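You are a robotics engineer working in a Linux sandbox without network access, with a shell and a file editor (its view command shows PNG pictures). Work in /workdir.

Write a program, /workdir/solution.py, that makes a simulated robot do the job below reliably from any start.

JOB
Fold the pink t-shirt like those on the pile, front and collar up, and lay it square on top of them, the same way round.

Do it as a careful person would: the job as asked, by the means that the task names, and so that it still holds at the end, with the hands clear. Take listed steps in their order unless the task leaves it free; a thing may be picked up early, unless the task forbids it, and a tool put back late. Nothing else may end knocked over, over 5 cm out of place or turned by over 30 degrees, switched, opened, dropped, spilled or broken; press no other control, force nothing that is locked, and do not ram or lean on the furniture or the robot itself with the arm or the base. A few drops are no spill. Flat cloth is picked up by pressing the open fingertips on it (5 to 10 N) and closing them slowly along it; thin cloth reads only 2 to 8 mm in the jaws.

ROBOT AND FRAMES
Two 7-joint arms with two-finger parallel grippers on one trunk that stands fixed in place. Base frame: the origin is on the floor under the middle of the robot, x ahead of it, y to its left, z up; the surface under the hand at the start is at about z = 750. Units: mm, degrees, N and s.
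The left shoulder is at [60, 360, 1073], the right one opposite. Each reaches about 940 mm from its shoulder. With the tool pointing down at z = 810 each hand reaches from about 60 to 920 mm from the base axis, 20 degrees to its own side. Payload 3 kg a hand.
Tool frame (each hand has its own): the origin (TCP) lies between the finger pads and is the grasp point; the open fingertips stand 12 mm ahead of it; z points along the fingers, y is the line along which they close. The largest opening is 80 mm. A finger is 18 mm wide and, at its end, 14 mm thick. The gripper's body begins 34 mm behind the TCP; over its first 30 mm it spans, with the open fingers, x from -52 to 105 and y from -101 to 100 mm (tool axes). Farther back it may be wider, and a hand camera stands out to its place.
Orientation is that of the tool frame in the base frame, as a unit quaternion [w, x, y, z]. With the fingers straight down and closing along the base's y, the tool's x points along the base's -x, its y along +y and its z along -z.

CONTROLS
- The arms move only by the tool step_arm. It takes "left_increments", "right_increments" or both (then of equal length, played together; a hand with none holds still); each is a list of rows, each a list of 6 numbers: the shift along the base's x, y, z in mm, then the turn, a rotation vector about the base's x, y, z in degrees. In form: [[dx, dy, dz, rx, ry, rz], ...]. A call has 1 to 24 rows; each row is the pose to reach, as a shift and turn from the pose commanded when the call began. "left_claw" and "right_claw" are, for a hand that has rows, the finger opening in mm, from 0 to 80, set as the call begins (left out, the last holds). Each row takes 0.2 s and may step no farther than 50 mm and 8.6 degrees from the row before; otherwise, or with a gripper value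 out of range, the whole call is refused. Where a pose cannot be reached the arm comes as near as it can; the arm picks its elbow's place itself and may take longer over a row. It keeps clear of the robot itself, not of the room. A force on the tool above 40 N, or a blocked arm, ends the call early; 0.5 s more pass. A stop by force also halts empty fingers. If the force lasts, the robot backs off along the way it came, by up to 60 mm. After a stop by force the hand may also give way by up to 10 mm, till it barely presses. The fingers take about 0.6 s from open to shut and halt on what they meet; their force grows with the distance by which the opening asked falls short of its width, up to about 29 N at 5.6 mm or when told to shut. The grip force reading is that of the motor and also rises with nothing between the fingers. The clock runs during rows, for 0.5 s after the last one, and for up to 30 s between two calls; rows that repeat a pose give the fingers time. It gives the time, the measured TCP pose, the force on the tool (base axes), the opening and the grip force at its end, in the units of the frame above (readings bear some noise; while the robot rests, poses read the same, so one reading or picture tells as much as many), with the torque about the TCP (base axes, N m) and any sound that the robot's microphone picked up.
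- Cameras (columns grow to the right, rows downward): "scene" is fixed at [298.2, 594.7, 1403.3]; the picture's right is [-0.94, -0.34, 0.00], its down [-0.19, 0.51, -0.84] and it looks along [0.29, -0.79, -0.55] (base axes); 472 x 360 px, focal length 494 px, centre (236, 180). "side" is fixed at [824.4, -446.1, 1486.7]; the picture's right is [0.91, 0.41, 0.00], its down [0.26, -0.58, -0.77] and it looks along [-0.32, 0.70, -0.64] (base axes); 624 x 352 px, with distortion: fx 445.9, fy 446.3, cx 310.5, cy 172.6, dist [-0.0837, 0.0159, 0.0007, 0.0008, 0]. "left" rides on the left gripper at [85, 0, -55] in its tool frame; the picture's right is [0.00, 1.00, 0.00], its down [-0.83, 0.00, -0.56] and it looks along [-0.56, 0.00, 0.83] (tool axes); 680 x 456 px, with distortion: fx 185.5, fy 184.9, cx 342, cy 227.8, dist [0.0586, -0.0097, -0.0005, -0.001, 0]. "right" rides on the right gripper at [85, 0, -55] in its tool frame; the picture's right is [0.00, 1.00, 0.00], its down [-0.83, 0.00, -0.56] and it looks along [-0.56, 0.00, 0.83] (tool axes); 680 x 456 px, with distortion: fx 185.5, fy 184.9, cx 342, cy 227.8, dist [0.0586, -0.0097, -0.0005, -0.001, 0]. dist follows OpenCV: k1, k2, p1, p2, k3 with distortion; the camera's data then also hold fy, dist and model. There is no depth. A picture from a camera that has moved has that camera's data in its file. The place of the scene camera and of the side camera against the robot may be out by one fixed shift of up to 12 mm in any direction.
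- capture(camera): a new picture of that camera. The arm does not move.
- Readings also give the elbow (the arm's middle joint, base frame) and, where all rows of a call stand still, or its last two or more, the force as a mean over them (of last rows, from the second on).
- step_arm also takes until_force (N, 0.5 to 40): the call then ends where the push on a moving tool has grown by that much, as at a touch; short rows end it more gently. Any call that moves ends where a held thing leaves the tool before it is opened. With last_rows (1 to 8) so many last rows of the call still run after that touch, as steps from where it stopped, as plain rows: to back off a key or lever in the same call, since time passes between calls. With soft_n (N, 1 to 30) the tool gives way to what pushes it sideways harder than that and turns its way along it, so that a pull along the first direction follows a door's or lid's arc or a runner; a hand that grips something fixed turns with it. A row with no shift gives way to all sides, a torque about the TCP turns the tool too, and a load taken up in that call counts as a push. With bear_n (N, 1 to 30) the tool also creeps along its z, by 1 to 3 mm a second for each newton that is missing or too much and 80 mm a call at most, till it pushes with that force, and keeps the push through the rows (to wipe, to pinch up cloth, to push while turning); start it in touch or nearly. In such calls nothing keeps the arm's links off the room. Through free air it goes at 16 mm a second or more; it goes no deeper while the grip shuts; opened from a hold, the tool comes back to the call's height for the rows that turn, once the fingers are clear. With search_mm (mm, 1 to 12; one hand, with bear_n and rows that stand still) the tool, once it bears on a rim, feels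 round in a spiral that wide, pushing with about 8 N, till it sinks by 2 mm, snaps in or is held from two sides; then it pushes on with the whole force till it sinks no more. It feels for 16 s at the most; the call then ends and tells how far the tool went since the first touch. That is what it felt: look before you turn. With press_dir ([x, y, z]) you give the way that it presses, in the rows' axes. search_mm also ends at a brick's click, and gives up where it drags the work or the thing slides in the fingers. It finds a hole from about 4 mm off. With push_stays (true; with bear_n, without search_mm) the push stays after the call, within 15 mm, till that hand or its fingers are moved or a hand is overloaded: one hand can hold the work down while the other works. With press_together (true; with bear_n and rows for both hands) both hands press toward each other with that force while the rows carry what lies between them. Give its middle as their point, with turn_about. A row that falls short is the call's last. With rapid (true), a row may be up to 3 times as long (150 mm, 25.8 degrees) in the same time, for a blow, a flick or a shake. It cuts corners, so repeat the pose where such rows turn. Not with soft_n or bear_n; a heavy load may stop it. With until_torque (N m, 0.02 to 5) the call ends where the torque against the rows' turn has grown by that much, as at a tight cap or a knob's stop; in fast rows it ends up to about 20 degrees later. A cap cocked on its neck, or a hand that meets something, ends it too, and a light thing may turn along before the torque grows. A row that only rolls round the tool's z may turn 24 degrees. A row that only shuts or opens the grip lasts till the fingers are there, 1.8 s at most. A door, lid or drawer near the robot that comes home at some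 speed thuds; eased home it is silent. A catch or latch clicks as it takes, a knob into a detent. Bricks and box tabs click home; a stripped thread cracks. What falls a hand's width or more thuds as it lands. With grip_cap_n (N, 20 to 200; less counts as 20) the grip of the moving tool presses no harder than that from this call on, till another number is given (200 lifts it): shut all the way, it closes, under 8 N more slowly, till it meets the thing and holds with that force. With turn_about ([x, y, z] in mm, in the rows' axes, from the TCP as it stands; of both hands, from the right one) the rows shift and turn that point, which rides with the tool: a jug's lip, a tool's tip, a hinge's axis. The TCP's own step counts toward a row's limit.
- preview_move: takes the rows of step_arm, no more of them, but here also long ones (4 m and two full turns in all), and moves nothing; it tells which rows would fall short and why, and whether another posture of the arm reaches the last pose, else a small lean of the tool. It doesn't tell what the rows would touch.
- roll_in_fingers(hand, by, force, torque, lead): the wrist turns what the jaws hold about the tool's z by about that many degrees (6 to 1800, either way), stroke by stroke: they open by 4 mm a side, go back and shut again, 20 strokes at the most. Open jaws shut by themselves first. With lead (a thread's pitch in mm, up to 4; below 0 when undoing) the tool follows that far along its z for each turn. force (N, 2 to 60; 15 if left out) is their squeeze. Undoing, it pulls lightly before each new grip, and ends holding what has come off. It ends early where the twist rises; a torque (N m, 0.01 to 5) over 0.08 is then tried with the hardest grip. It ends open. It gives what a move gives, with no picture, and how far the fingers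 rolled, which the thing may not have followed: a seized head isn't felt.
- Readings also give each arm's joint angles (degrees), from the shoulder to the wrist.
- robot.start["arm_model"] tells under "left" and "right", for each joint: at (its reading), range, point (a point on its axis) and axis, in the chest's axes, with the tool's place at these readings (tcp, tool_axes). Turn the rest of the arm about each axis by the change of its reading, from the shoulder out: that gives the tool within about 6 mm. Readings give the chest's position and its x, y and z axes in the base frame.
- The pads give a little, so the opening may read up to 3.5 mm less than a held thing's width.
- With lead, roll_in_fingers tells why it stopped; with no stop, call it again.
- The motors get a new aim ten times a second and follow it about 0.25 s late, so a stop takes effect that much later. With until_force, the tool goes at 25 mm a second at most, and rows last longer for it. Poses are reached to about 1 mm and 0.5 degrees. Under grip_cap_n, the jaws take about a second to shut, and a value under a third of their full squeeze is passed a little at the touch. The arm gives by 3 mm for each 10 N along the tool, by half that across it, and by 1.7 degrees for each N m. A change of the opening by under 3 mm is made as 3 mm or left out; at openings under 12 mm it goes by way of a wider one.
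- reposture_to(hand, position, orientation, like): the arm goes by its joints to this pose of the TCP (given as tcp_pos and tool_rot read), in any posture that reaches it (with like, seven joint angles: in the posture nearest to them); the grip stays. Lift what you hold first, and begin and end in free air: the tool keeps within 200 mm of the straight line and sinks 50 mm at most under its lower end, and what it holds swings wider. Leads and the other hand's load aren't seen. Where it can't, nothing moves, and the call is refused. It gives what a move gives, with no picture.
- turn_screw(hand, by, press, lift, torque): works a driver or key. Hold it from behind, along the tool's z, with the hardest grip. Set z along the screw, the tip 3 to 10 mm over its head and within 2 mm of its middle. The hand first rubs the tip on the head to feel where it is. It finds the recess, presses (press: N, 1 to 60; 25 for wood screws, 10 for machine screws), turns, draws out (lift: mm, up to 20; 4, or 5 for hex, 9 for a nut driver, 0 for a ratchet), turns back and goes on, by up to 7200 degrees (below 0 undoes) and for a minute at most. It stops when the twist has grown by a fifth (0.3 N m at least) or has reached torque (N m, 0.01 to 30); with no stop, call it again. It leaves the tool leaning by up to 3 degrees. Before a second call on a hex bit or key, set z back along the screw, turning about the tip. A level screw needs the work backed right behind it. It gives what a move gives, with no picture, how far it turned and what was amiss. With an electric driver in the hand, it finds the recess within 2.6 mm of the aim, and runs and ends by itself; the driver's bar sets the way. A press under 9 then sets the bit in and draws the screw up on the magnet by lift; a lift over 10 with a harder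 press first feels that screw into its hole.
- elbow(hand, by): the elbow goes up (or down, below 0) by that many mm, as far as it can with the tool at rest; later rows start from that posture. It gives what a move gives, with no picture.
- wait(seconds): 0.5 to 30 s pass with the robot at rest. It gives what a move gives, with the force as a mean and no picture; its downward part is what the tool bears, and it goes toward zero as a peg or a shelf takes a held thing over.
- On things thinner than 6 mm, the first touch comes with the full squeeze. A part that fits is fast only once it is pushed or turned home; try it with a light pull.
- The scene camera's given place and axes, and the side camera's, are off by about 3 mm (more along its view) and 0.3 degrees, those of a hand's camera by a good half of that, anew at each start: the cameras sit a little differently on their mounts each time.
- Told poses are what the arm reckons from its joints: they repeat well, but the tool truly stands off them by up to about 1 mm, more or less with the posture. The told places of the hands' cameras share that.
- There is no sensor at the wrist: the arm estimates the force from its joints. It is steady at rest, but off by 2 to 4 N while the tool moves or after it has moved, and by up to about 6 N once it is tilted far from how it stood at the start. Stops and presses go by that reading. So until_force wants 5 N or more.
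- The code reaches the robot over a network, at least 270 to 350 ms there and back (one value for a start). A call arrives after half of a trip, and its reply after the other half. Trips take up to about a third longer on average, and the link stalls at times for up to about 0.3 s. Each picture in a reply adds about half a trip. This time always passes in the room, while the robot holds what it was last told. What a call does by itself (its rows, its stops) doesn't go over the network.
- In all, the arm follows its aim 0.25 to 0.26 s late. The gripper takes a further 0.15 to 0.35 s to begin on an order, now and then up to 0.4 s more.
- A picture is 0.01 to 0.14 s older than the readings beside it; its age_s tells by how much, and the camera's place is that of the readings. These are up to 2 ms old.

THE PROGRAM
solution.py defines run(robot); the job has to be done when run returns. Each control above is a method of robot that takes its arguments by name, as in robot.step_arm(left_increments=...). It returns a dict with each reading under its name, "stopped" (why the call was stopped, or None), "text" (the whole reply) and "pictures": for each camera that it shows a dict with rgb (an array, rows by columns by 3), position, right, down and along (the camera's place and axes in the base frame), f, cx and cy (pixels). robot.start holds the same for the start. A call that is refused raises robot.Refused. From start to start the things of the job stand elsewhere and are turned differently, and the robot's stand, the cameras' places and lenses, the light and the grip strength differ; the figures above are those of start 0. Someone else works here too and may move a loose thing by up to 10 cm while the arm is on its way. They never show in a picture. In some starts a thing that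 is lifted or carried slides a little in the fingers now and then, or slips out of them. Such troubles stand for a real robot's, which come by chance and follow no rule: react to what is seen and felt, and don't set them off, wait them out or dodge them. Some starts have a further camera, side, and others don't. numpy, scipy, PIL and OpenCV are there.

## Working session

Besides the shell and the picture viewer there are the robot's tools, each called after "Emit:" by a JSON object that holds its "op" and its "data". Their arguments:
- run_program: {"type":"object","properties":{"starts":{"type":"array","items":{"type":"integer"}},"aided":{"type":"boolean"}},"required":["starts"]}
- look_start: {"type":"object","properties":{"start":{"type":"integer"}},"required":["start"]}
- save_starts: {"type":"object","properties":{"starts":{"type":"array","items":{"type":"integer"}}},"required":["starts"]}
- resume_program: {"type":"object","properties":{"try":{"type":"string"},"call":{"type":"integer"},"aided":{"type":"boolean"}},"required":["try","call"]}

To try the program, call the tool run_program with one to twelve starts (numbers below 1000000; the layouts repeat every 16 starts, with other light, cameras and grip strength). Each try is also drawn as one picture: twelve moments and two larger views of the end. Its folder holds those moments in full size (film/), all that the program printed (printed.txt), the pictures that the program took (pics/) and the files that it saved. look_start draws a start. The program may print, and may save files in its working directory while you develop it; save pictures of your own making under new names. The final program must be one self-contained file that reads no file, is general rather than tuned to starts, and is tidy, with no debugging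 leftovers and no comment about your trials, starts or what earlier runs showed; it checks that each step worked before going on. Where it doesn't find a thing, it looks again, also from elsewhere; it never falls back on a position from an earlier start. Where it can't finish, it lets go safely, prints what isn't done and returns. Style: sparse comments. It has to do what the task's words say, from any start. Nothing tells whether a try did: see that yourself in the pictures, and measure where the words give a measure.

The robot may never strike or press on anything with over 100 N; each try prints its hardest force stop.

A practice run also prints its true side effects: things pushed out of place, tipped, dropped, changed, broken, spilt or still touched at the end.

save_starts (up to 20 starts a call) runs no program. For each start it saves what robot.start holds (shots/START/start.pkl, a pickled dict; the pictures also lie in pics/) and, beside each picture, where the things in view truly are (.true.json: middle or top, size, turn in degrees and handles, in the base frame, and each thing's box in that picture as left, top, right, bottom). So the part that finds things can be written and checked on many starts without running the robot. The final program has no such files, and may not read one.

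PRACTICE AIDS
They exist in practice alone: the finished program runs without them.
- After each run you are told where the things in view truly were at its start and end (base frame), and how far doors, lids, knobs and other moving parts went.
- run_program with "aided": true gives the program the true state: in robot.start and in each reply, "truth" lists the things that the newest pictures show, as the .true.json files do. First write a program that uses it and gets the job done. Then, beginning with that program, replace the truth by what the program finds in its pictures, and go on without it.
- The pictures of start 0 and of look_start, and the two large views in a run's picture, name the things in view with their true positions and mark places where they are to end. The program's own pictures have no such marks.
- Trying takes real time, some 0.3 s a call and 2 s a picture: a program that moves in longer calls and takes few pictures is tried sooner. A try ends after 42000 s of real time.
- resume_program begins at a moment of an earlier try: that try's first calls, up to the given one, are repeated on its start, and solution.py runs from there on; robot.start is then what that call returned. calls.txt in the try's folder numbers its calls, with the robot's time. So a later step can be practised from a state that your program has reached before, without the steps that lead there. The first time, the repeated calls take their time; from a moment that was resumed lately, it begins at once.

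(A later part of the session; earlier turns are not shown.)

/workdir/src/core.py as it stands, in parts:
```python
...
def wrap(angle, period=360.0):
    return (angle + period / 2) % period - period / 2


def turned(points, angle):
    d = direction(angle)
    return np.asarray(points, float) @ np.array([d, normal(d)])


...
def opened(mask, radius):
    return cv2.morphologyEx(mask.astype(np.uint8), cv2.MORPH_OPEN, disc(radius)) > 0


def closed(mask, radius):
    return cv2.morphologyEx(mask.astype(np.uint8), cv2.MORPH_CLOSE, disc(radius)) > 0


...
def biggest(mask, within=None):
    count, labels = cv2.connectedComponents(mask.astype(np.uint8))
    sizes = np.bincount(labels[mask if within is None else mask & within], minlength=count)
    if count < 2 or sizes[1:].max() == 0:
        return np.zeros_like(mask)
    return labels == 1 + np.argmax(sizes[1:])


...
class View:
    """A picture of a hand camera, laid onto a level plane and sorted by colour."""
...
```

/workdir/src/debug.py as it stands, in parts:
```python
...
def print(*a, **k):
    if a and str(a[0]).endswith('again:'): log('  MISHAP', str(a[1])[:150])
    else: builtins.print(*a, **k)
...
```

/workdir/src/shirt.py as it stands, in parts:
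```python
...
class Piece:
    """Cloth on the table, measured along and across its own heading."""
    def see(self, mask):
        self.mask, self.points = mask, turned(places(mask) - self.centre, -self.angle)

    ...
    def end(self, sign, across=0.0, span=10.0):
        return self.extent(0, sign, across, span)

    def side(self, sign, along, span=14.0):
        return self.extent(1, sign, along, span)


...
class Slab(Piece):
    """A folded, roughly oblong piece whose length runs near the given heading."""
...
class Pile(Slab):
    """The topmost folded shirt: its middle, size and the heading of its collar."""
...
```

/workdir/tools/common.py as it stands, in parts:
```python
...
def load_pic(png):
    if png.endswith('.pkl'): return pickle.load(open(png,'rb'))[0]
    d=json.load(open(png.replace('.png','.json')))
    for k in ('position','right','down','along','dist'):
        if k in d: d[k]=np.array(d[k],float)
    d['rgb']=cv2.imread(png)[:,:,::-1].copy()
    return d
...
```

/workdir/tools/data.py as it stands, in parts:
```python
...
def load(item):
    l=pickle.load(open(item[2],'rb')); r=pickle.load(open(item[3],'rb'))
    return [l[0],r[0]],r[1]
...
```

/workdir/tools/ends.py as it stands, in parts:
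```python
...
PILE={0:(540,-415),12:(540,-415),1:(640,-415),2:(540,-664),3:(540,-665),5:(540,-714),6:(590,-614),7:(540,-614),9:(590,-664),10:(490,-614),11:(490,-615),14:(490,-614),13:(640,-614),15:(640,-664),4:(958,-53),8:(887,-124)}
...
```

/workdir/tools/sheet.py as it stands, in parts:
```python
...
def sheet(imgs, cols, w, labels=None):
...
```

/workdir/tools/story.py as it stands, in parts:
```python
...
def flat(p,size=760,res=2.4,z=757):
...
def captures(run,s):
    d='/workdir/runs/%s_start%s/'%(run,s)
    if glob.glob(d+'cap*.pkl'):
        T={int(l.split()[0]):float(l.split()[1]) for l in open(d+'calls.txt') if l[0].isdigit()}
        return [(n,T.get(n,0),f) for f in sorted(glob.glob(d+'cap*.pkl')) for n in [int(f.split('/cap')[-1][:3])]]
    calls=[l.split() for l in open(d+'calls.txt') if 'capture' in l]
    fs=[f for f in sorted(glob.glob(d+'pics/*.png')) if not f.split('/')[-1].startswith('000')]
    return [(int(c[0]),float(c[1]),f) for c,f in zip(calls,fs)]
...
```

Emit:
{"op": "run_program", "data": {"starts": [4,20,36,52,68,84,8,24,40,56,72,88], "aided": true}}

```text
start 4: the program ran to its end; ended at 191 s after 93 calls; force stops 0; side effects: none; picture: runs/030_start4/film.png
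truly, at the start (base frame, mm): pink t-shirt middle [727.0, 237.0, 772.0], its own corners (two of the hem, then the upper outer ends) [[698.0, 190.0, 753.0], [727.0, 244.0, 752.0], [789.0, 204.0, 751.0], [626.0, 308.0, 752.0]], the middle of its top edge [745.0, 292.0, 752.0], 22% lying open; folded teal t-shirt middle [958.0, -53.0, 781.0], turned -44.0 degrees; folded cream t-shirt middle [962.0, -43.0, 760.0], turned -46.0 degrees
truly, at the end (base frame, mm): pink t-shirt middle [571.0, 457.0, 779.0], its own corners (two of the hem, then the upper outer ends) [[559.0, 465.0, 757.0], [575.0, 470.0, 752.0], [622.0, 386.0, 751.0], [508.0, 472.0, 751.0]], the middle of its top edge [628.0, 482.0, 752.0], 20% lying open; folded teal t-shirt middle [953.0, -56.0, 781.0], turned -44.0 degrees; folded cream t-shirt middle [959.0, -48.0, 760.0], turned -46.0 degrees
truly, parts that move: light switch rocker turns from -7 (shut) to 7 (open) degrees: 7 at the start, 7 to 7 on the way, 7 at the end; door lever turns from 0 (shut) to 40 (open) degrees: -0 at the start, -0 to -0 on the way, -0 at the end
drag c:9,7,-2 t:0,3,0
push c:9,8,-1 t:-1,5,1
push c:4,3,-2 t:-6,2,0
done 190 381

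start 20: the program ran to its end; ended at 198 s after 93 calls; force stops 0; side effects: none; picture: runs/030_start20/film.png
truly, at the start (base frame, mm): pink t-shirt middle [727.0, 237.0, 772.0], its own corners (two of the hem, then the upper outer ends) [[698.0, 190.0, 753.0], [727.0, 244.0, 752.0], [789.0, 204.0, 751.0], [626.0, 308.0, 752.0]], the middle of its top edge [745.0, 292.0, 752.0], 22% lying open
truly, at the end (base frame, mm): pink t-shirt middle [571.0, 462.0, 777.0], its own corners (two of the hem, then the upper outer ends) [[566.0, 491.0, 764.0], [595.0, 495.0, 751.0], [612.0, 396.0, 751.0], [519.0, 489.0, 751.0]], the middle of its top edge [643.0, 489.0, 754.0], 21% lying open; folded teal t-shirt middle [948.0, -50.0, 781.0], turned -43.0 degrees; folded cream t-shirt middle [956.0, -45.0, 760.0], turned -46.0 degrees
truly, parts that move: door lever turns from 0 (shut) to 40 (open) degrees: -0 at the start, -0 to -0 on the way, -0 at the end
push c:9,5,-1 t:-2,4,1
drag c:11,9,-1 t:0,7,2
push c:4,7,-2 t:-5,9,1
done 197 560

start 36: the program ran to its end; ended at 190 s after 93 calls; force stops 0; side effects: none; picture: runs/030_start36/film.png
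truly, at the start (base frame, mm): pink t-shirt middle [727.0, 237.0, 772.0], its own corners (two of the hem, then the upper outer ends) [[698.0, 190.0, 753.0], [727.0, 244.0, 752.0], [789.0, 204.0, 751.0], [626.0, 308.0, 752.0]], the middle of its top edge [745.0, 292.0, 752.0], 22% lying open; folded teal t-shirt middle [958.0, -53.0, 781.0], turned -44.0 degrees; light switch rocker middle [838.0, 697.0, 1193.0], turned to 7.0 degrees (shut -7.0, open 7.0); folded cream t-shirt middle [962.0, -43.0, 760.0], turned -46.0 degrees
truly, at the end (base frame, mm): pink t-shirt middle [564.0, 460.0, 779.0], its own corners (two of the hem, then the upper outer ends) [[565.0, 486.0, 755.0], [589.0, 489.0, 751.0], [595.0, 385.0, 751.0], [508.0, 484.0, 751.0]], the middle of its top edge [635.0, 473.0, 752.0], 20% lying open; light switch rocker middle [838.0, 697.0, 1193.0], turned to 7.0 degrees (shut -7.0, open 7.0); door lever middle [609.0, 978.0, 1021.0], turned to -0.0 degrees (shut 0.0, open 40.0); folded teal t-shirt middle [953.0, -41.0, 781.0], turned -42.0 degrees; folded cream t-shirt middle [961.0, -32.0, 760.0], turned -44.0 degrees
truly, parts that move: light switch rocker turns from -7 (shut) to 7 (open) degrees: 7 at the start, 7 to 7 on the way, 7 at the end; door lever turns from 0 (shut) to 40 (open) degrees: -0 at the start, -0 to -0 on the way, -0 at the end
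push c:15,8,-1 t:4,6,2
push c:21,10,-1 t:9,10,1
drag c:17,12,0 t:5,12,2
done 189 390

start 52: the program ran to its end; ended at 193 s after 95 calls; force stops 0; side effects: none; picture: runs/030_start52/film.png
truly, at the start (base frame, mm): pink t-shirt middle [727.0, 237.0, 772.0], its own corners (two of the hem, then the upper outer ends) [[698.0, 190.0, 753.0], [727.0, 244.0, 752.0], [789.0, 204.0, 751.0], [626.0, 308.0, 752.0]], the middle of its top edge [745.0, 292.0, 752.0], 22% lying open
truly, at the end (base frame, mm): pink t-shirt middle [573.0, 471.0, 779.0], its own corners (two of the hem, then the upper outer ends) [[574.0, 503.0, 763.0], [600.0, 497.0, 751.0], [623.0, 391.0, 751.0], [503.0, 474.0, 751.0]], the middle of its top edge [648.0, 487.0, 753.0], 20% lying open; folded teal t-shirt middle [955.0, -40.0, 781.0], turned -42.0 degrees; folded cream t-shirt middle [963.0, -31.0, 760.0], turned -44.0 degrees
truly, parts that move: door lever turns from 0 (shut) to 40 (open) degrees: -0 at the start, -0 to -0 on the way, -0 at the end
drag c:10,4,-3 t:1,1,0
push c:15,10,-1 t:4,8,2
push c:19,12,0 t:7,11,2
done 192 369

start 68: the program ran to its end; ended at 199 s after 94 calls; force stops 0; side effects: none; picture: runs/030_start68/film.png
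truly, at the start (base frame, mm): pink t-shirt middle [727.0, 237.0, 772.0], its own corners (two of the hem, then the upper outer ends) [[698.0, 190.0, 753.0], [727.0, 244.0, 752.0], [789.0, 204.0, 751.0], [626.0, 308.0, 752.0]], the middle of its top edge [745.0, 292.0, 752.0], 22% lying open
truly, at the end (base frame, mm): pink t-shirt middle [574.0, 460.0, 777.0], its own corners (two of the hem, then the upper outer ends) [[559.0, 501.0, 762.0], [600.0, 487.0, 751.0], [610.0, 388.0, 751.0], [526.0, 513.0, 751.0]], the middle of its top edge [649.0, 480.0, 752.0], 20% lying open; folded teal t-shirt middle [952.0, -50.0, 781.0], turned -43.0 degrees; folded cream t-shirt middle [958.0, -42.0, 760.0], turned -46.0 degrees
truly, parts that move: door lever turns from 0 (shut) to 40 (open) degrees: -0 at the start, -0 to -0 on the way, -0 at the end
push c:12,9,-1 t:2,6,2
drag c:9,11,0 t:-3,7,2
push c:8,8,-2 t:-2,6,1
done 198 386

start 84: the program ran to its end; ended at 207 s after 96 calls; force stops 0; side effects: none; picture: runs/030_start84/film.png
truly, at the start (base frame, mm): pink t-shirt middle [727.0, 237.0, 772.0], its own corners (two of the hem, then the upper outer ends) [[698.0, 190.0, 753.0], [727.0, 244.0, 752.0], [789.0, 204.0, 751.0], [626.0, 308.0, 752.0]], the middle of its top edge [745.0, 292.0, 752.0], 22% lying open
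truly, at the end (base frame, mm): pink t-shirt middle [568.0, 459.0, 778.0], its own corners (two of the hem, then the upper outer ends) [[569.0, 483.0, 761.0], [611.0, 478.0, 751.0], [615.0, 396.0, 751.0], [482.0, 458.0, 751.0]], the middle of its top edge [636.0, 501.0, 753.0], 20% lying open; door lever middle [609.0, 978.0, 1021.0], turned to -0.0 degrees (shut 0.0, open 40.0); folded teal t-shirt middle [953.0, -35.0, 781.0], turned -42.0 degrees; folded cream t-shirt middle [961.0, -25.0, 760.0], turned -44.0 degrees
truly, parts that move: door lever turns from 0 (shut) to 40 (open) degrees: -0 at the start, -0 to -0 on the way, -0 at the end
push c:11,8,-1 t:1,6,2
push c:22,13,0 t:9,11,3
drag c:22,17,0 t:9,16,2
done 206 406

start 8: the program ran to its end; ended at 182 s after 92 calls; force stops 0; side effects: none; picture: runs/030_start8/film.png
truly, at the start (base frame, mm): pink t-shirt middle [642.0, 240.0, 772.0], its own corners (two of the hem, then the upper outer ends) [[606.0, 198.0, 753.0], [644.0, 247.0, 752.0], [698.0, 198.0, 751.0], [554.0, 326.0, 751.0]], the middle of its top edge [669.0, 292.0, 752.0], 22% lying open; folded teal t-shirt middle [887.0, -124.0, 781.0], turned -44.0 degrees; folded cream t-shirt middle [891.0, -114.0, 760.0], turned -46.0 degrees
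truly, at the end (base frame, mm): pink t-shirt middle [497.0, 388.0, 777.0], its own corners (two of the hem, then the upper outer ends) [[459.0, 408.0, 755.0], [529.0, 417.0, 752.0], [528.0, 343.0, 751.0], [467.0, 457.0, 751.0]], the middle of its top edge [577.0, 412.0, 752.0], 20% lying open; folded teal t-shirt middle [885.0, -114.0, 781.0], turned -44.0 degrees; folded cream t-shirt middle [893.0, -107.0, 760.0], turned -47.0 degrees; pomegranate half middle [972.0, -421.0, 763.0], turned -45.0 degrees
truly, parts that move: door lever turns from 0 (shut) to 40 (open) degrees: -0 at the start, -0 to -0 on the way, -0 at the end
drag c:10,8,-2 t:0,4,1
push c:14,8,-2 t:4,6,1
push c:16,7,-3 t:6,8,0
done 181 353

start 24: the program ran to its end; ended at 181 s after 92 calls; force stops 0; side effects: none; picture: runs/030_start24/film.png
truly, at the start (base frame, mm): pink t-shirt middle [642.0, 240.0, 772.0], its own corners (two of the hem, then the upper outer ends) [[606.0, 198.0, 753.0], [644.0, 247.0, 752.0], [698.0, 198.0, 751.0], [554.0, 326.0, 751.0]], the middle of its top edge [669.0, 292.0, 752.0], 22% lying open
truly, at the end (base frame, mm): pink t-shirt middle [487.0, 382.0, 775.0], its own corners (two of the hem, then the upper outer ends) [[463.0, 411.0, 756.0], [520.0, 407.0, 752.0], [503.0, 329.0, 751.0], [450.0, 445.0, 751.0]], the middle of its top edge [566.0, 406.0, 753.0], 21% lying open; folded teal t-shirt middle [888.0, -117.0, 781.0], turned -44.0 degrees; folded cream t-shirt middle [897.0, -112.0, 760.0], turned -47.0 degrees; pomegranate half middle [972.0, -421.0, 763.0], turned -45.0 degrees
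truly, parts that move: door lever turns from 0 (shut) to 40 (open) degrees: -0 at the start, -0 to -0 on the way, -0 at the end
push c:15,0,-2 t:4,-1,0
drag c:13,4,-2 t:3,3,0
push c:16,1,-3 t:6,4,0
done 180 317

start 40: the program ran to its end; ended at 184 s after 92 calls; force stops 0; side effects: none; picture: runs/030_start40/film.png
truly, at the start (base frame, mm): pink t-shirt middle [642.0, 240.0, 772.0], its own corners (two of the hem, then the upper outer ends) [[606.0, 198.0, 753.0], [644.0, 247.0, 752.0], [698.0, 198.0, 751.0], [554.0, 326.0, 751.0]], the middle of its top edge [669.0, 292.0, 752.0], 22% lying open
truly, at the end (base frame, mm): pink t-shirt middle [504.0, 410.0, 778.0], its own corners (two of the hem, then the upper outer ends) [[487.0, 398.0, 758.0], [550.0, 375.0, 762.0], [618.0, 390.0, 751.0], [460.0, 357.0, 751.0]], the middle of its top edge [511.0, 428.0, 752.0], 19% lying open; folded teal t-shirt middle [893.0, -124.0, 781.0], turned -47.0 degrees; folded cream t-shirt middle [902.0, -119.0, 760.0], turned -49.0 degrees; door lever middle [538.0, 907.0, 1021.0], turned to -0.0 degrees (shut 0.0, open 40.0); pomegranate half middle [972.0, -421.0, 763.0], turned -45.0 degrees
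truly, parts that move: door lever turns from 0 (shut) to 40 (open) degrees: -0 at the start, -0 to -0 on the way, -0 at the end
push c:12,-4,-4 t:2,-2,-1
push c:13,-7,-5 t:2,-4,-3
drag c:14,-7,-5 t:4,-4,-3
done 182 334

start 56: the program ran to its end; ended at 189 s after 94 calls; force stops 0; side effects: none; picture: runs/030_start56/film.png
truly, at the start (base frame, mm): pink t-shirt middle [642.0, 240.0, 772.0], its own corners (two of the hem, then the upper outer ends) [[606.0, 198.0, 753.0], [644.0, 247.0, 752.0], [698.0, 198.0, 751.0], [554.0, 326.0, 751.0]], the middle of its top edge [669.0, 292.0, 752.0], 22% lying open; folded teal t-shirt middle [887.0, -124.0, 781.0], turned -44.0 degrees; folded cream t-shirt middle [891.0, -114.0, 760.0], turned -46.0 degrees
truly, at the end (base frame, mm): pink t-shirt middle [506.0, 402.0, 778.0], its own corners (two of the hem, then the upper outer ends) [[456.0, 394.0, 759.0], [519.0, 417.0, 752.0], [531.0, 354.0, 751.0], [445.0, 430.0, 751.0]], the middle of its top edge [570.0, 428.0, 752.0], 19% lying open; folded teal t-shirt middle [897.0, -113.0, 781.0], turned -44.0 degrees; folded cream t-shirt middle [904.0, -105.0, 760.0], turned -47.0 degrees; pomegranate half middle [972.0, -421.0, 763.0], turned -45.0 degrees
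truly, parts that move: door lever turns from 0 (shut) to 40 (open) degrees: -0 at the start, -0 to -0 on the way, -0 at the end
drag c:16,5,-2 t:6,1,0
push c:24,5,-1 t:13,0,2
push c:25,1,-3 t:15,0,0
done 188 355

start 72: the program ran to its end; ended at 194 s after 94 calls; force stops 0; side effects: none; picture: runs/030_start72/film.png
truly, at the start (base frame, mm): pink t-shirt middle [642.0, 240.0, 772.0], its own corners (two of the hem, then the upper outer ends) [[606.0, 198.0, 753.0], [644.0, 247.0, 752.0], [698.0, 198.0, 751.0], [554.0, 326.0, 751.0]], the middle of its top edge [669.0, 292.0, 752.0], 22% lying open
truly, at the end (base frame, mm): pink t-shirt middle [501.0, 395.0, 777.0], its own corners (two of the hem, then the upper outer ends) [[470.0, 399.0, 757.0], [524.0, 412.0, 752.0], [549.0, 325.0, 751.0], [436.0, 429.0, 751.0]], the middle of its top edge [571.0, 414.0, 753.0], 21% lying open; folded teal t-shirt middle [898.0, -128.0, 781.0], turned -44.0 degrees; folded cream t-shirt middle [906.0, -122.0, 760.0], turned -47.0 degrees; pomegranate half middle [972.0, -421.0, 763.0], turned -45.0 degrees
truly, parts that move: door lever turns from 0 (shut) to 40 (open) degrees: -0 at the start, -0 to -0 on the way, -0 at the end
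push c:14,-3,-2 t:3,-4,0
drag c:13,-5,-2 t:3,-6,1
push c:15,-12,-3 t:5,-11,0
done 193 372

start 88: the program ran to its end; ended at 195 s after 94 calls; force stops 0; side effects: none; picture: runs/030_start88/film.png
truly, at the start (base frame, mm): pink t-shirt middle [642.0, 240.0, 772.0], its own corners (two of the hem, then the upper outer ends) [[606.0, 198.0, 753.0], [644.0, 247.0, 752.0], [698.0, 198.0, 751.0], [554.0, 326.0, 751.0]], the middle of its top edge [669.0, 292.0, 752.0], 22% lying open; folded teal t-shirt middle [887.0, -124.0, 781.0], turned -44.0 degrees; light switch rocker middle [768.0, 626.0, 1193.0], turned to 7.0 degrees (shut -7.0, open 7.0); folded cream t-shirt middle [891.0, -114.0, 760.0], turned -46.0 degrees
truly, at the end (base frame, mm): pink t-shirt middle [497.0, 392.0, 777.0], its own corners (two of the hem, then the upper outer ends) [[454.0, 396.0, 753.0], [522.0, 413.0, 752.0], [535.0, 341.0, 751.0], [459.0, 449.0, 751.0]], the middle of its top edge [573.0, 411.0, 752.0], 20% lying open; light switch rocker middle [768.0, 626.0, 1193.0], turned to 7.0 degrees (shut -7.0, open 7.0); folded teal t-shirt middle [892.0, -117.0, 781.0], turned -44.0 degrees; folded cream t-shirt middle [900.0, -110.0, 760.0], turned -46.0 degrees; door lever middle [538.0, 907.0, 1021.0], turned to -0.0 degrees (shut 0.0, open 40.0)
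truly, parts that move: light switch rocker turns from -7 (shut) to 7 (open) degrees: 7 at the start, 7 to 7 on the way, 7 at the end; door lever turns from 0 (shut) to 40 (open) degrees: -0 at the start, -0 to -0 on the way, -0 at the end
push c:13,-2,-3 t:3,-1,0
push c:18,-3,-2 t:6,-2,0
drag c:19,0,-2 t:9,1,0
done 194 403
```

```bash
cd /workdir
cat > tools/before.py <<'E'
# before.py RUN start:call ... : the looks that lead up to an inspection
import sys; sys.path.insert(0,'/workdir/tools')
from story import *
ims=[];names=[]; N=7
for a in sys.argv[1:]:
    run,r=a.split('/'); s,n=r.split(':'); C=captures(run,s)
    pairs=[c for i,c in enumerate(C) if i and C[i-1][0]==c[0]-1 and c[0]<int(n)][-(N-1):]
    keep=pairs+[c for c in C if c[0]==int(n)]
    ims+=[flat(load_pic(f),560 if i<N-2 else 340,2 if i<N-2 else 1.3,757 if i<N-1 else 800) for i,(_,_,f) in enumerate(keep)]; names+=['%s #%d %ds'%(s,n,t) for n,t,f in keep]
cv2.imwrite('/workdir/v/a.png',sheet(ims,N,257,names))
E
python tools/before.py 028/208:77 028/209:72 028/210:112 028/211:77 028/212:167 025/201:119 025/196:91
```

```text
(no output)
```

View /workdir/v/a.png

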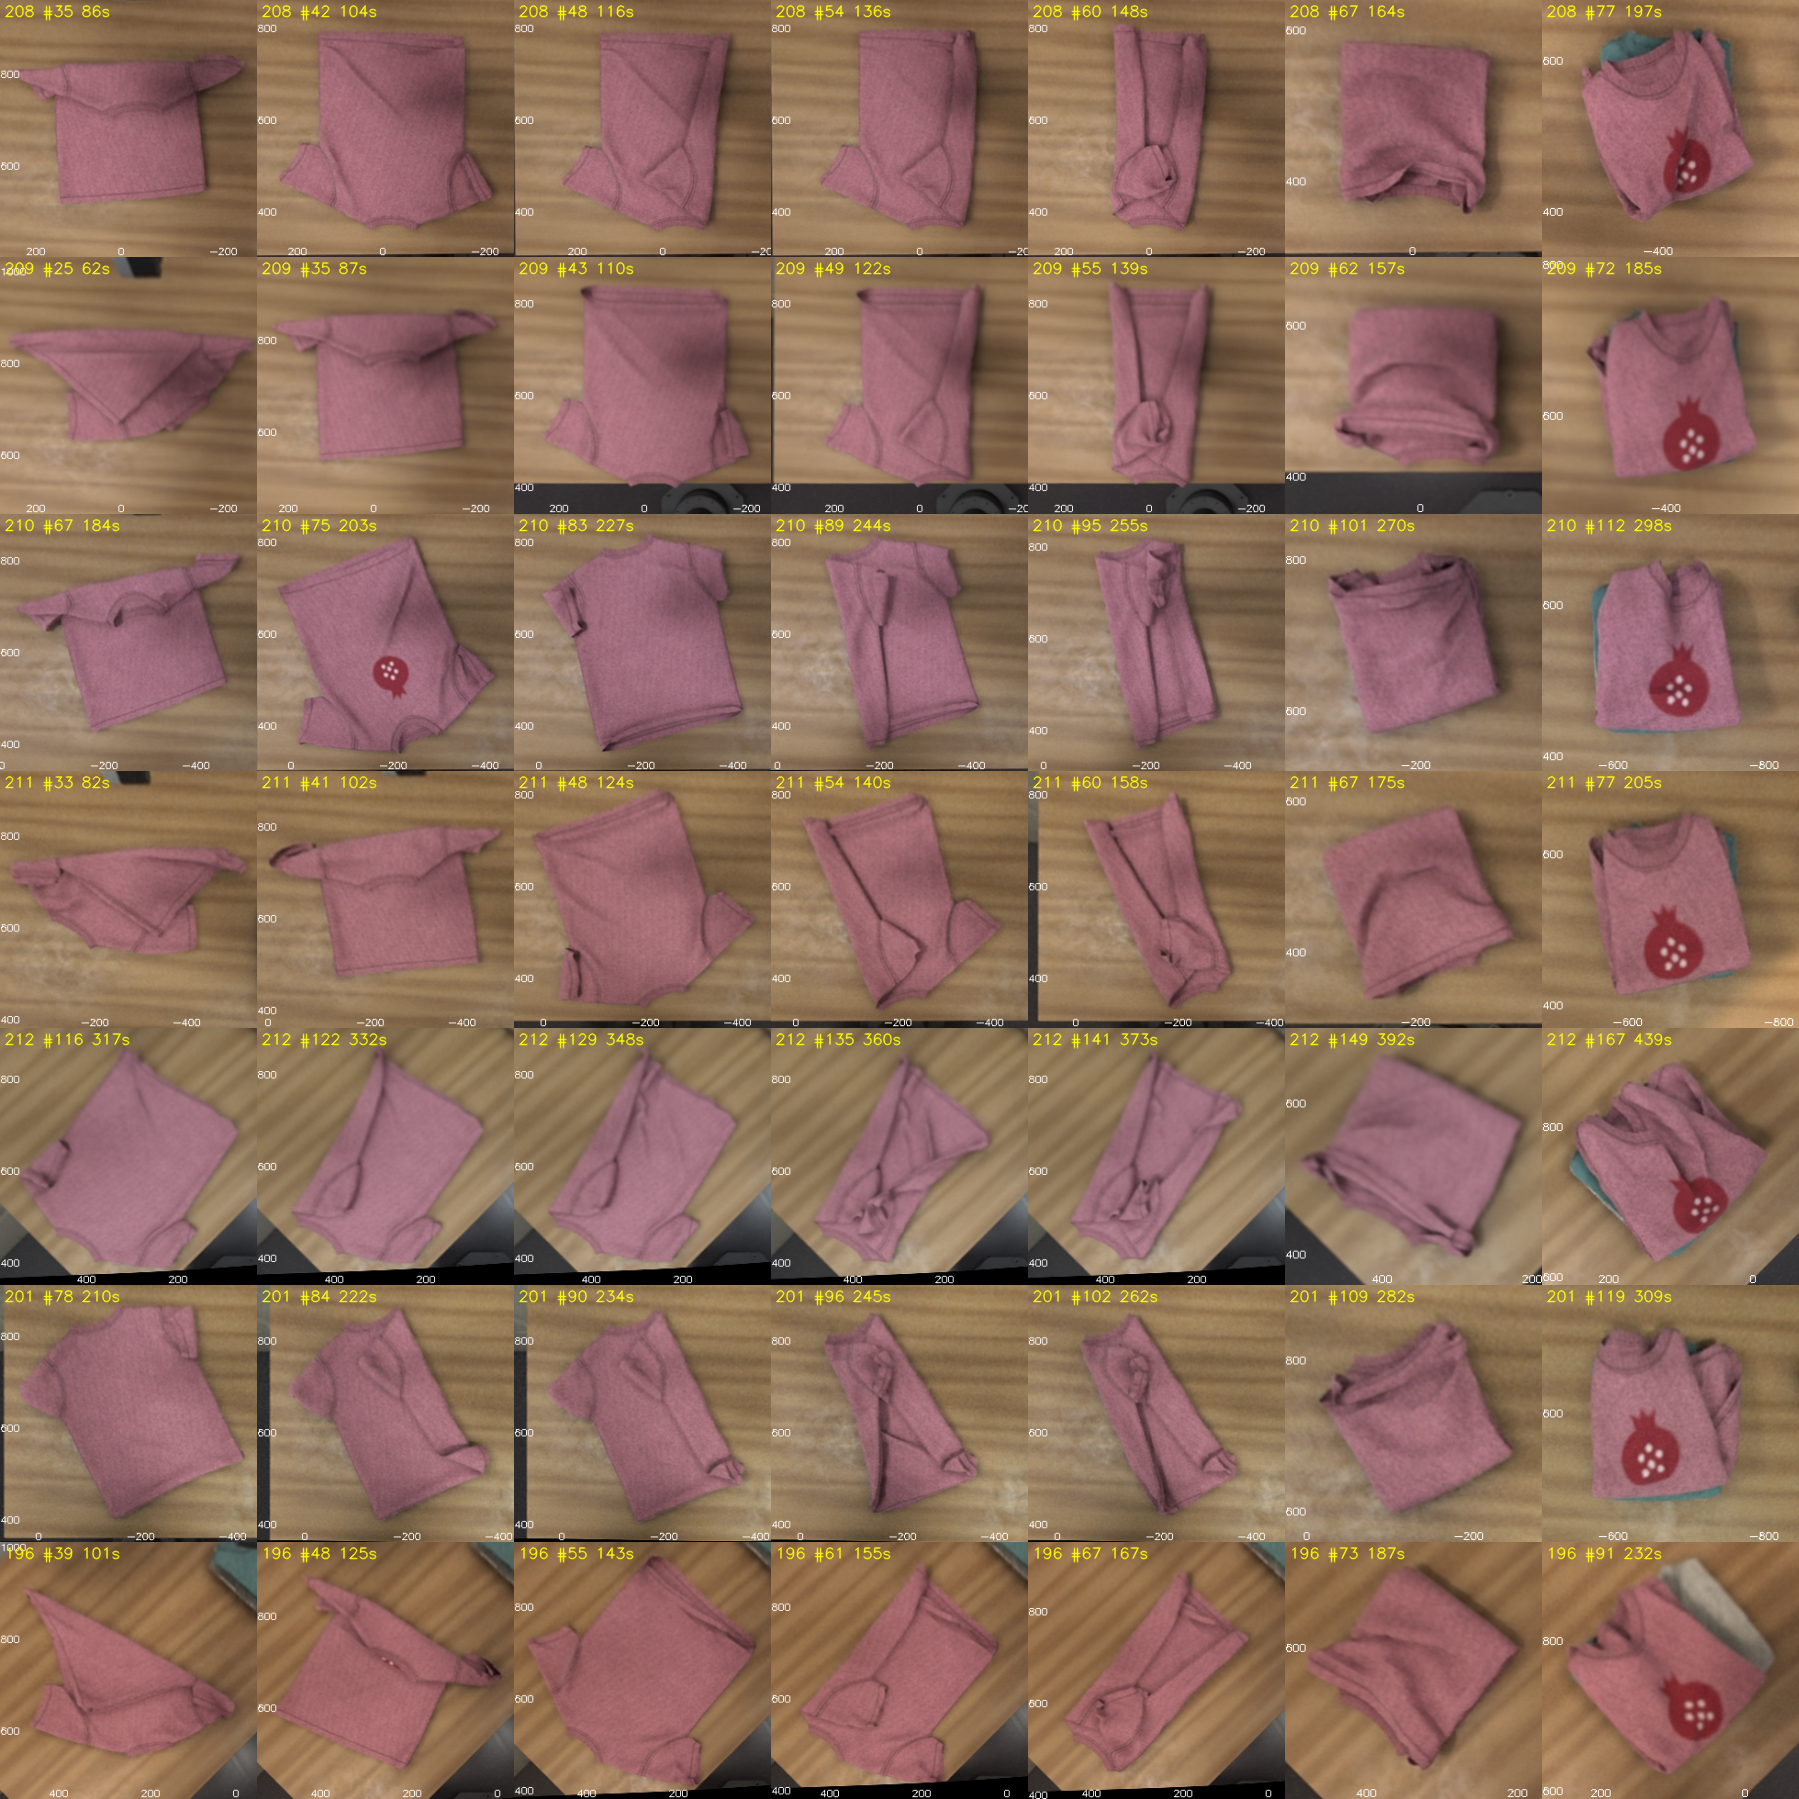

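```bash
cd /workdir; cat > tools/bias.py <<'E'
import sys,pickle; sys.path.insert(0,'/workdir/tools')
from ends import PILE
exec(''.join(open('/workdir/src/%s.py'%n).read() for n in('core','shirt','job')))
R=[]
for o in pickle.load(open('/workdir/v/finals.pkl','rb')):
    if o['name']<'023': continue
    L=int(o['name'].split('/')[1].split(':')[0])%16; true=46 if L in(4,8) else 1
    pile=Pile.__new__(Pile); pile.__dict__=o['pile']; v=View(o['pic'],54)
    m=biggest(closed(opened(v.pink&~v.wood,3),4),pile.mask); p=Slab(m,pile.angle)
    c=pile.centre if L in(4,8) else np.array(PILE[L])
    q=Piece(); q.centre=c; q.angle=true; q.see(m)
    crease=-np.degrees(np.arctan((q.end(-1,55)-q.end(-1,-55))/110))
    mid=[(q.side(1,x)+q.side(-1,x))/2 for x in(-80,0,60)]; wid=[(q.side(1,x)-q.side(-1,x)) for x in(-80,0,60)]
    r=[wrap(pile.angle-true),*turned(pile.centre-c,-true),wrap(p.angle-true),crease,*mid,*wid,q.end(-1,0,60),q.end(1,0,60)]; R.append(r)
    print(o['name'].ljust(12),np.round(r).astype(int))
R=np.array(R); print('pile angle,x,y | axis, crease | mid x3 | width x3 | ends'); print(np.median(R,0).round(1)); print(R.std(0).round(1))
E
python tools/bias.py
```

```text
023/176:76   [   1    2   -1    2    0   -6   -4   -4  182  182  180 -106  111]
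023/178:80   [   1   -1    0    0   -3   -4   -7   -5  200  186  188 -111  111]
023/179:96   [  1   0   1   0  -2  -3  -1  -2 186 176 172 -99 125]
023/181:102  [   1    2    1   -1   -3   -1   -3   -2  195  186  186 -108  109]
023/183:65   [   1    1    1    1    0   -4   -1    0  182  178  174 -106  111]
023/186:66   [   1    1   -3    1    1   -5   -5   -5  188  194  195 -117  101]
023/187:120  [   1    3   -1   -9   -8    3  -10  -19  190  182  174 -115  120]
023/189:87   [   1   -1   -3    2    0   -9   -6   -5  193  196  196 -107  106]
023/190:99   [  1   2  -1  -2  -6  -4  -6  -8 194 187 174 -98 116]
023/191:57   [   1    0   -1    5    7   -9   -3    4  184  178  158 -106  113]
025/192:71   [   1    2    0    2    4   -5    0    1  180  171  174 -112  107]
025/193:169  [  1   2  -3  -5   0 -11 -14 -21 202 190 178 -97 119]
025/194:86   [   1   -1    1    4    8   -9   -1   -3  188  194  184 -125  101]
025/195:76   [   1    0    0   -6   -5   -1   -7  -14  178  180  180 -116   99]
025/196:91   [  -3    0    0   -1   -2    2    4    1  188  174  171 -106  110]
025/197:77   [  1   4  -2   2   1  -6  -4  -1 178 180 172 -98 120]
025/198:67   [   1    1   -1   -1    1   -2   -2   -7  176  176  184 -114  105]
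025/199:59   [   1    0    2    3    2   -3    0    5  192  192  196 -109  107]
025/200:160  [  -2    0    0   -3   -4    7    2   -1  188  181  169 -120   91]
025/201:119  [  1   2   1  -3   5  -1  -9 -11 181 194 196 -97 119]
025/202:60   [   1    0    0    4    5   -7    2    3  182  173  172 -111  107]
025/203:67   [   1    1   -2    2    3  -12  -11   -7  184  164  154 -106  107]
028/204:103  [   1    0    1    4    3   -3    4    7  190  182  186 -114  109]
028/205:80   [   2    1   -1    4    5   -6    0    5  194  196  192 -121   91]
028/206:105  [   1    3   -1    1    0   -4   -2   -3  191  192  192 -105  111]
028/207:80   [   1    1   -2    4    1  -10   -5   -2  190  178  163 -115   99]
028/208:77   [   2    0   -1   17   15  -12    8   15  196  198  179 -145   95]
028/208:159  [   2    1   -1    1    2   -7   -2   -4  184  182  200 -116  103]
028/209:72   [   1    0   -1   11    8  -10    5   16  189  187  188 -117  105]
028/209:158  [   1    0   -1    5    5   -5    2    6  190  186  173 -113  106]
028/210:112  [   1   -2    1    3   -2  -11   -7   -5  190  170  160 -104  111]
028/210:198  [   1   -1    0    6    2   -3    6    7  188  180  160 -122   96]
028/211:77   [   1    1    3   12   13   -4    9   20  187  188  180 -118  108]
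028/211:161  [   1    1    3    1    4    0    2    1  188  198  198 -114  105]
028/212:167  [   1    0    0   -8   -3   -4  -11  -21  203  187  181 -103  109]
028/213:77   [   1    0   -1    4    5   -7   -4    4  188  180  182 -118  103]
028/214:61   [   1    1   -1    4    6   -9   -1    2  188  182  178 -111  111]
028/215:58   [   1    1    0    3    3   -8   -1   -1  187  178  176 -113  104]
pile angle,x,y | axis, crease | mid x3 | width x3 | ends
[   1.     0.6   -0.5    1.8    1.6   -4.8   -1.9   -1.5  188.1  182.3
  179.3 -111.5  107.4]
[ 0.9  1.3  1.4  4.8  4.8  4.2  5.2  8.8  6.2  8.2 11.5  9.1  7.7]
```

```bash
cd /workdir; ls; cat build.sh; wc -l src/*.py
```

```text
build.sh
pics
runs
shots
solution.py
src
start0
tools
v
#!/bin/sh
# build.sh [extra files]
cd /workdir; f=""; for x in "$@"; do f="$f src/$x.py"; done
cat src/core.py src/shirt.py src/job.py $f > solution.py
    55 src/base0.py
   493 src/core.py
   398 src/core_017.py
   426 src/core_021.py
   458 src/core_023.py
   481 src/core_028.py
   338 src/core_v1.py
    75 src/debug.py
    54 src/e1.py
   106 src/e2.py
    42 src/e3.py
    77 src/ghost.py
    16 src/inject.py
   691 src/job.py
   426 src/job_013.py
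   483 src/job_015.py
   494 src/job_016.py
   542 src/job_017.py
   626 src/job_020.py
   637 src/job_021.py
   633 src/job_023.py
   655 src/job_025.py
   676 src/job_028.py
   470 src/last_e2_solution.py
    23 src/probe.py
    31 src/probe2.py
    16 src/real1.py
    25 src/shear.py
   268 src/shirt.py
   152 src/shirt_013.py
   208 src/shirt_015.py
   222 src/shirt_016.py
   241 src/shirt_017.py
   249 src/shirt_020.py
   250 src/shirt_021.py
   260 src/shirt_023.py
   268 src/shirt_028.py
  1398 src/solution_025.py
  1425 src/solution_028.py
     2 src/var1.py
 14390 total
```

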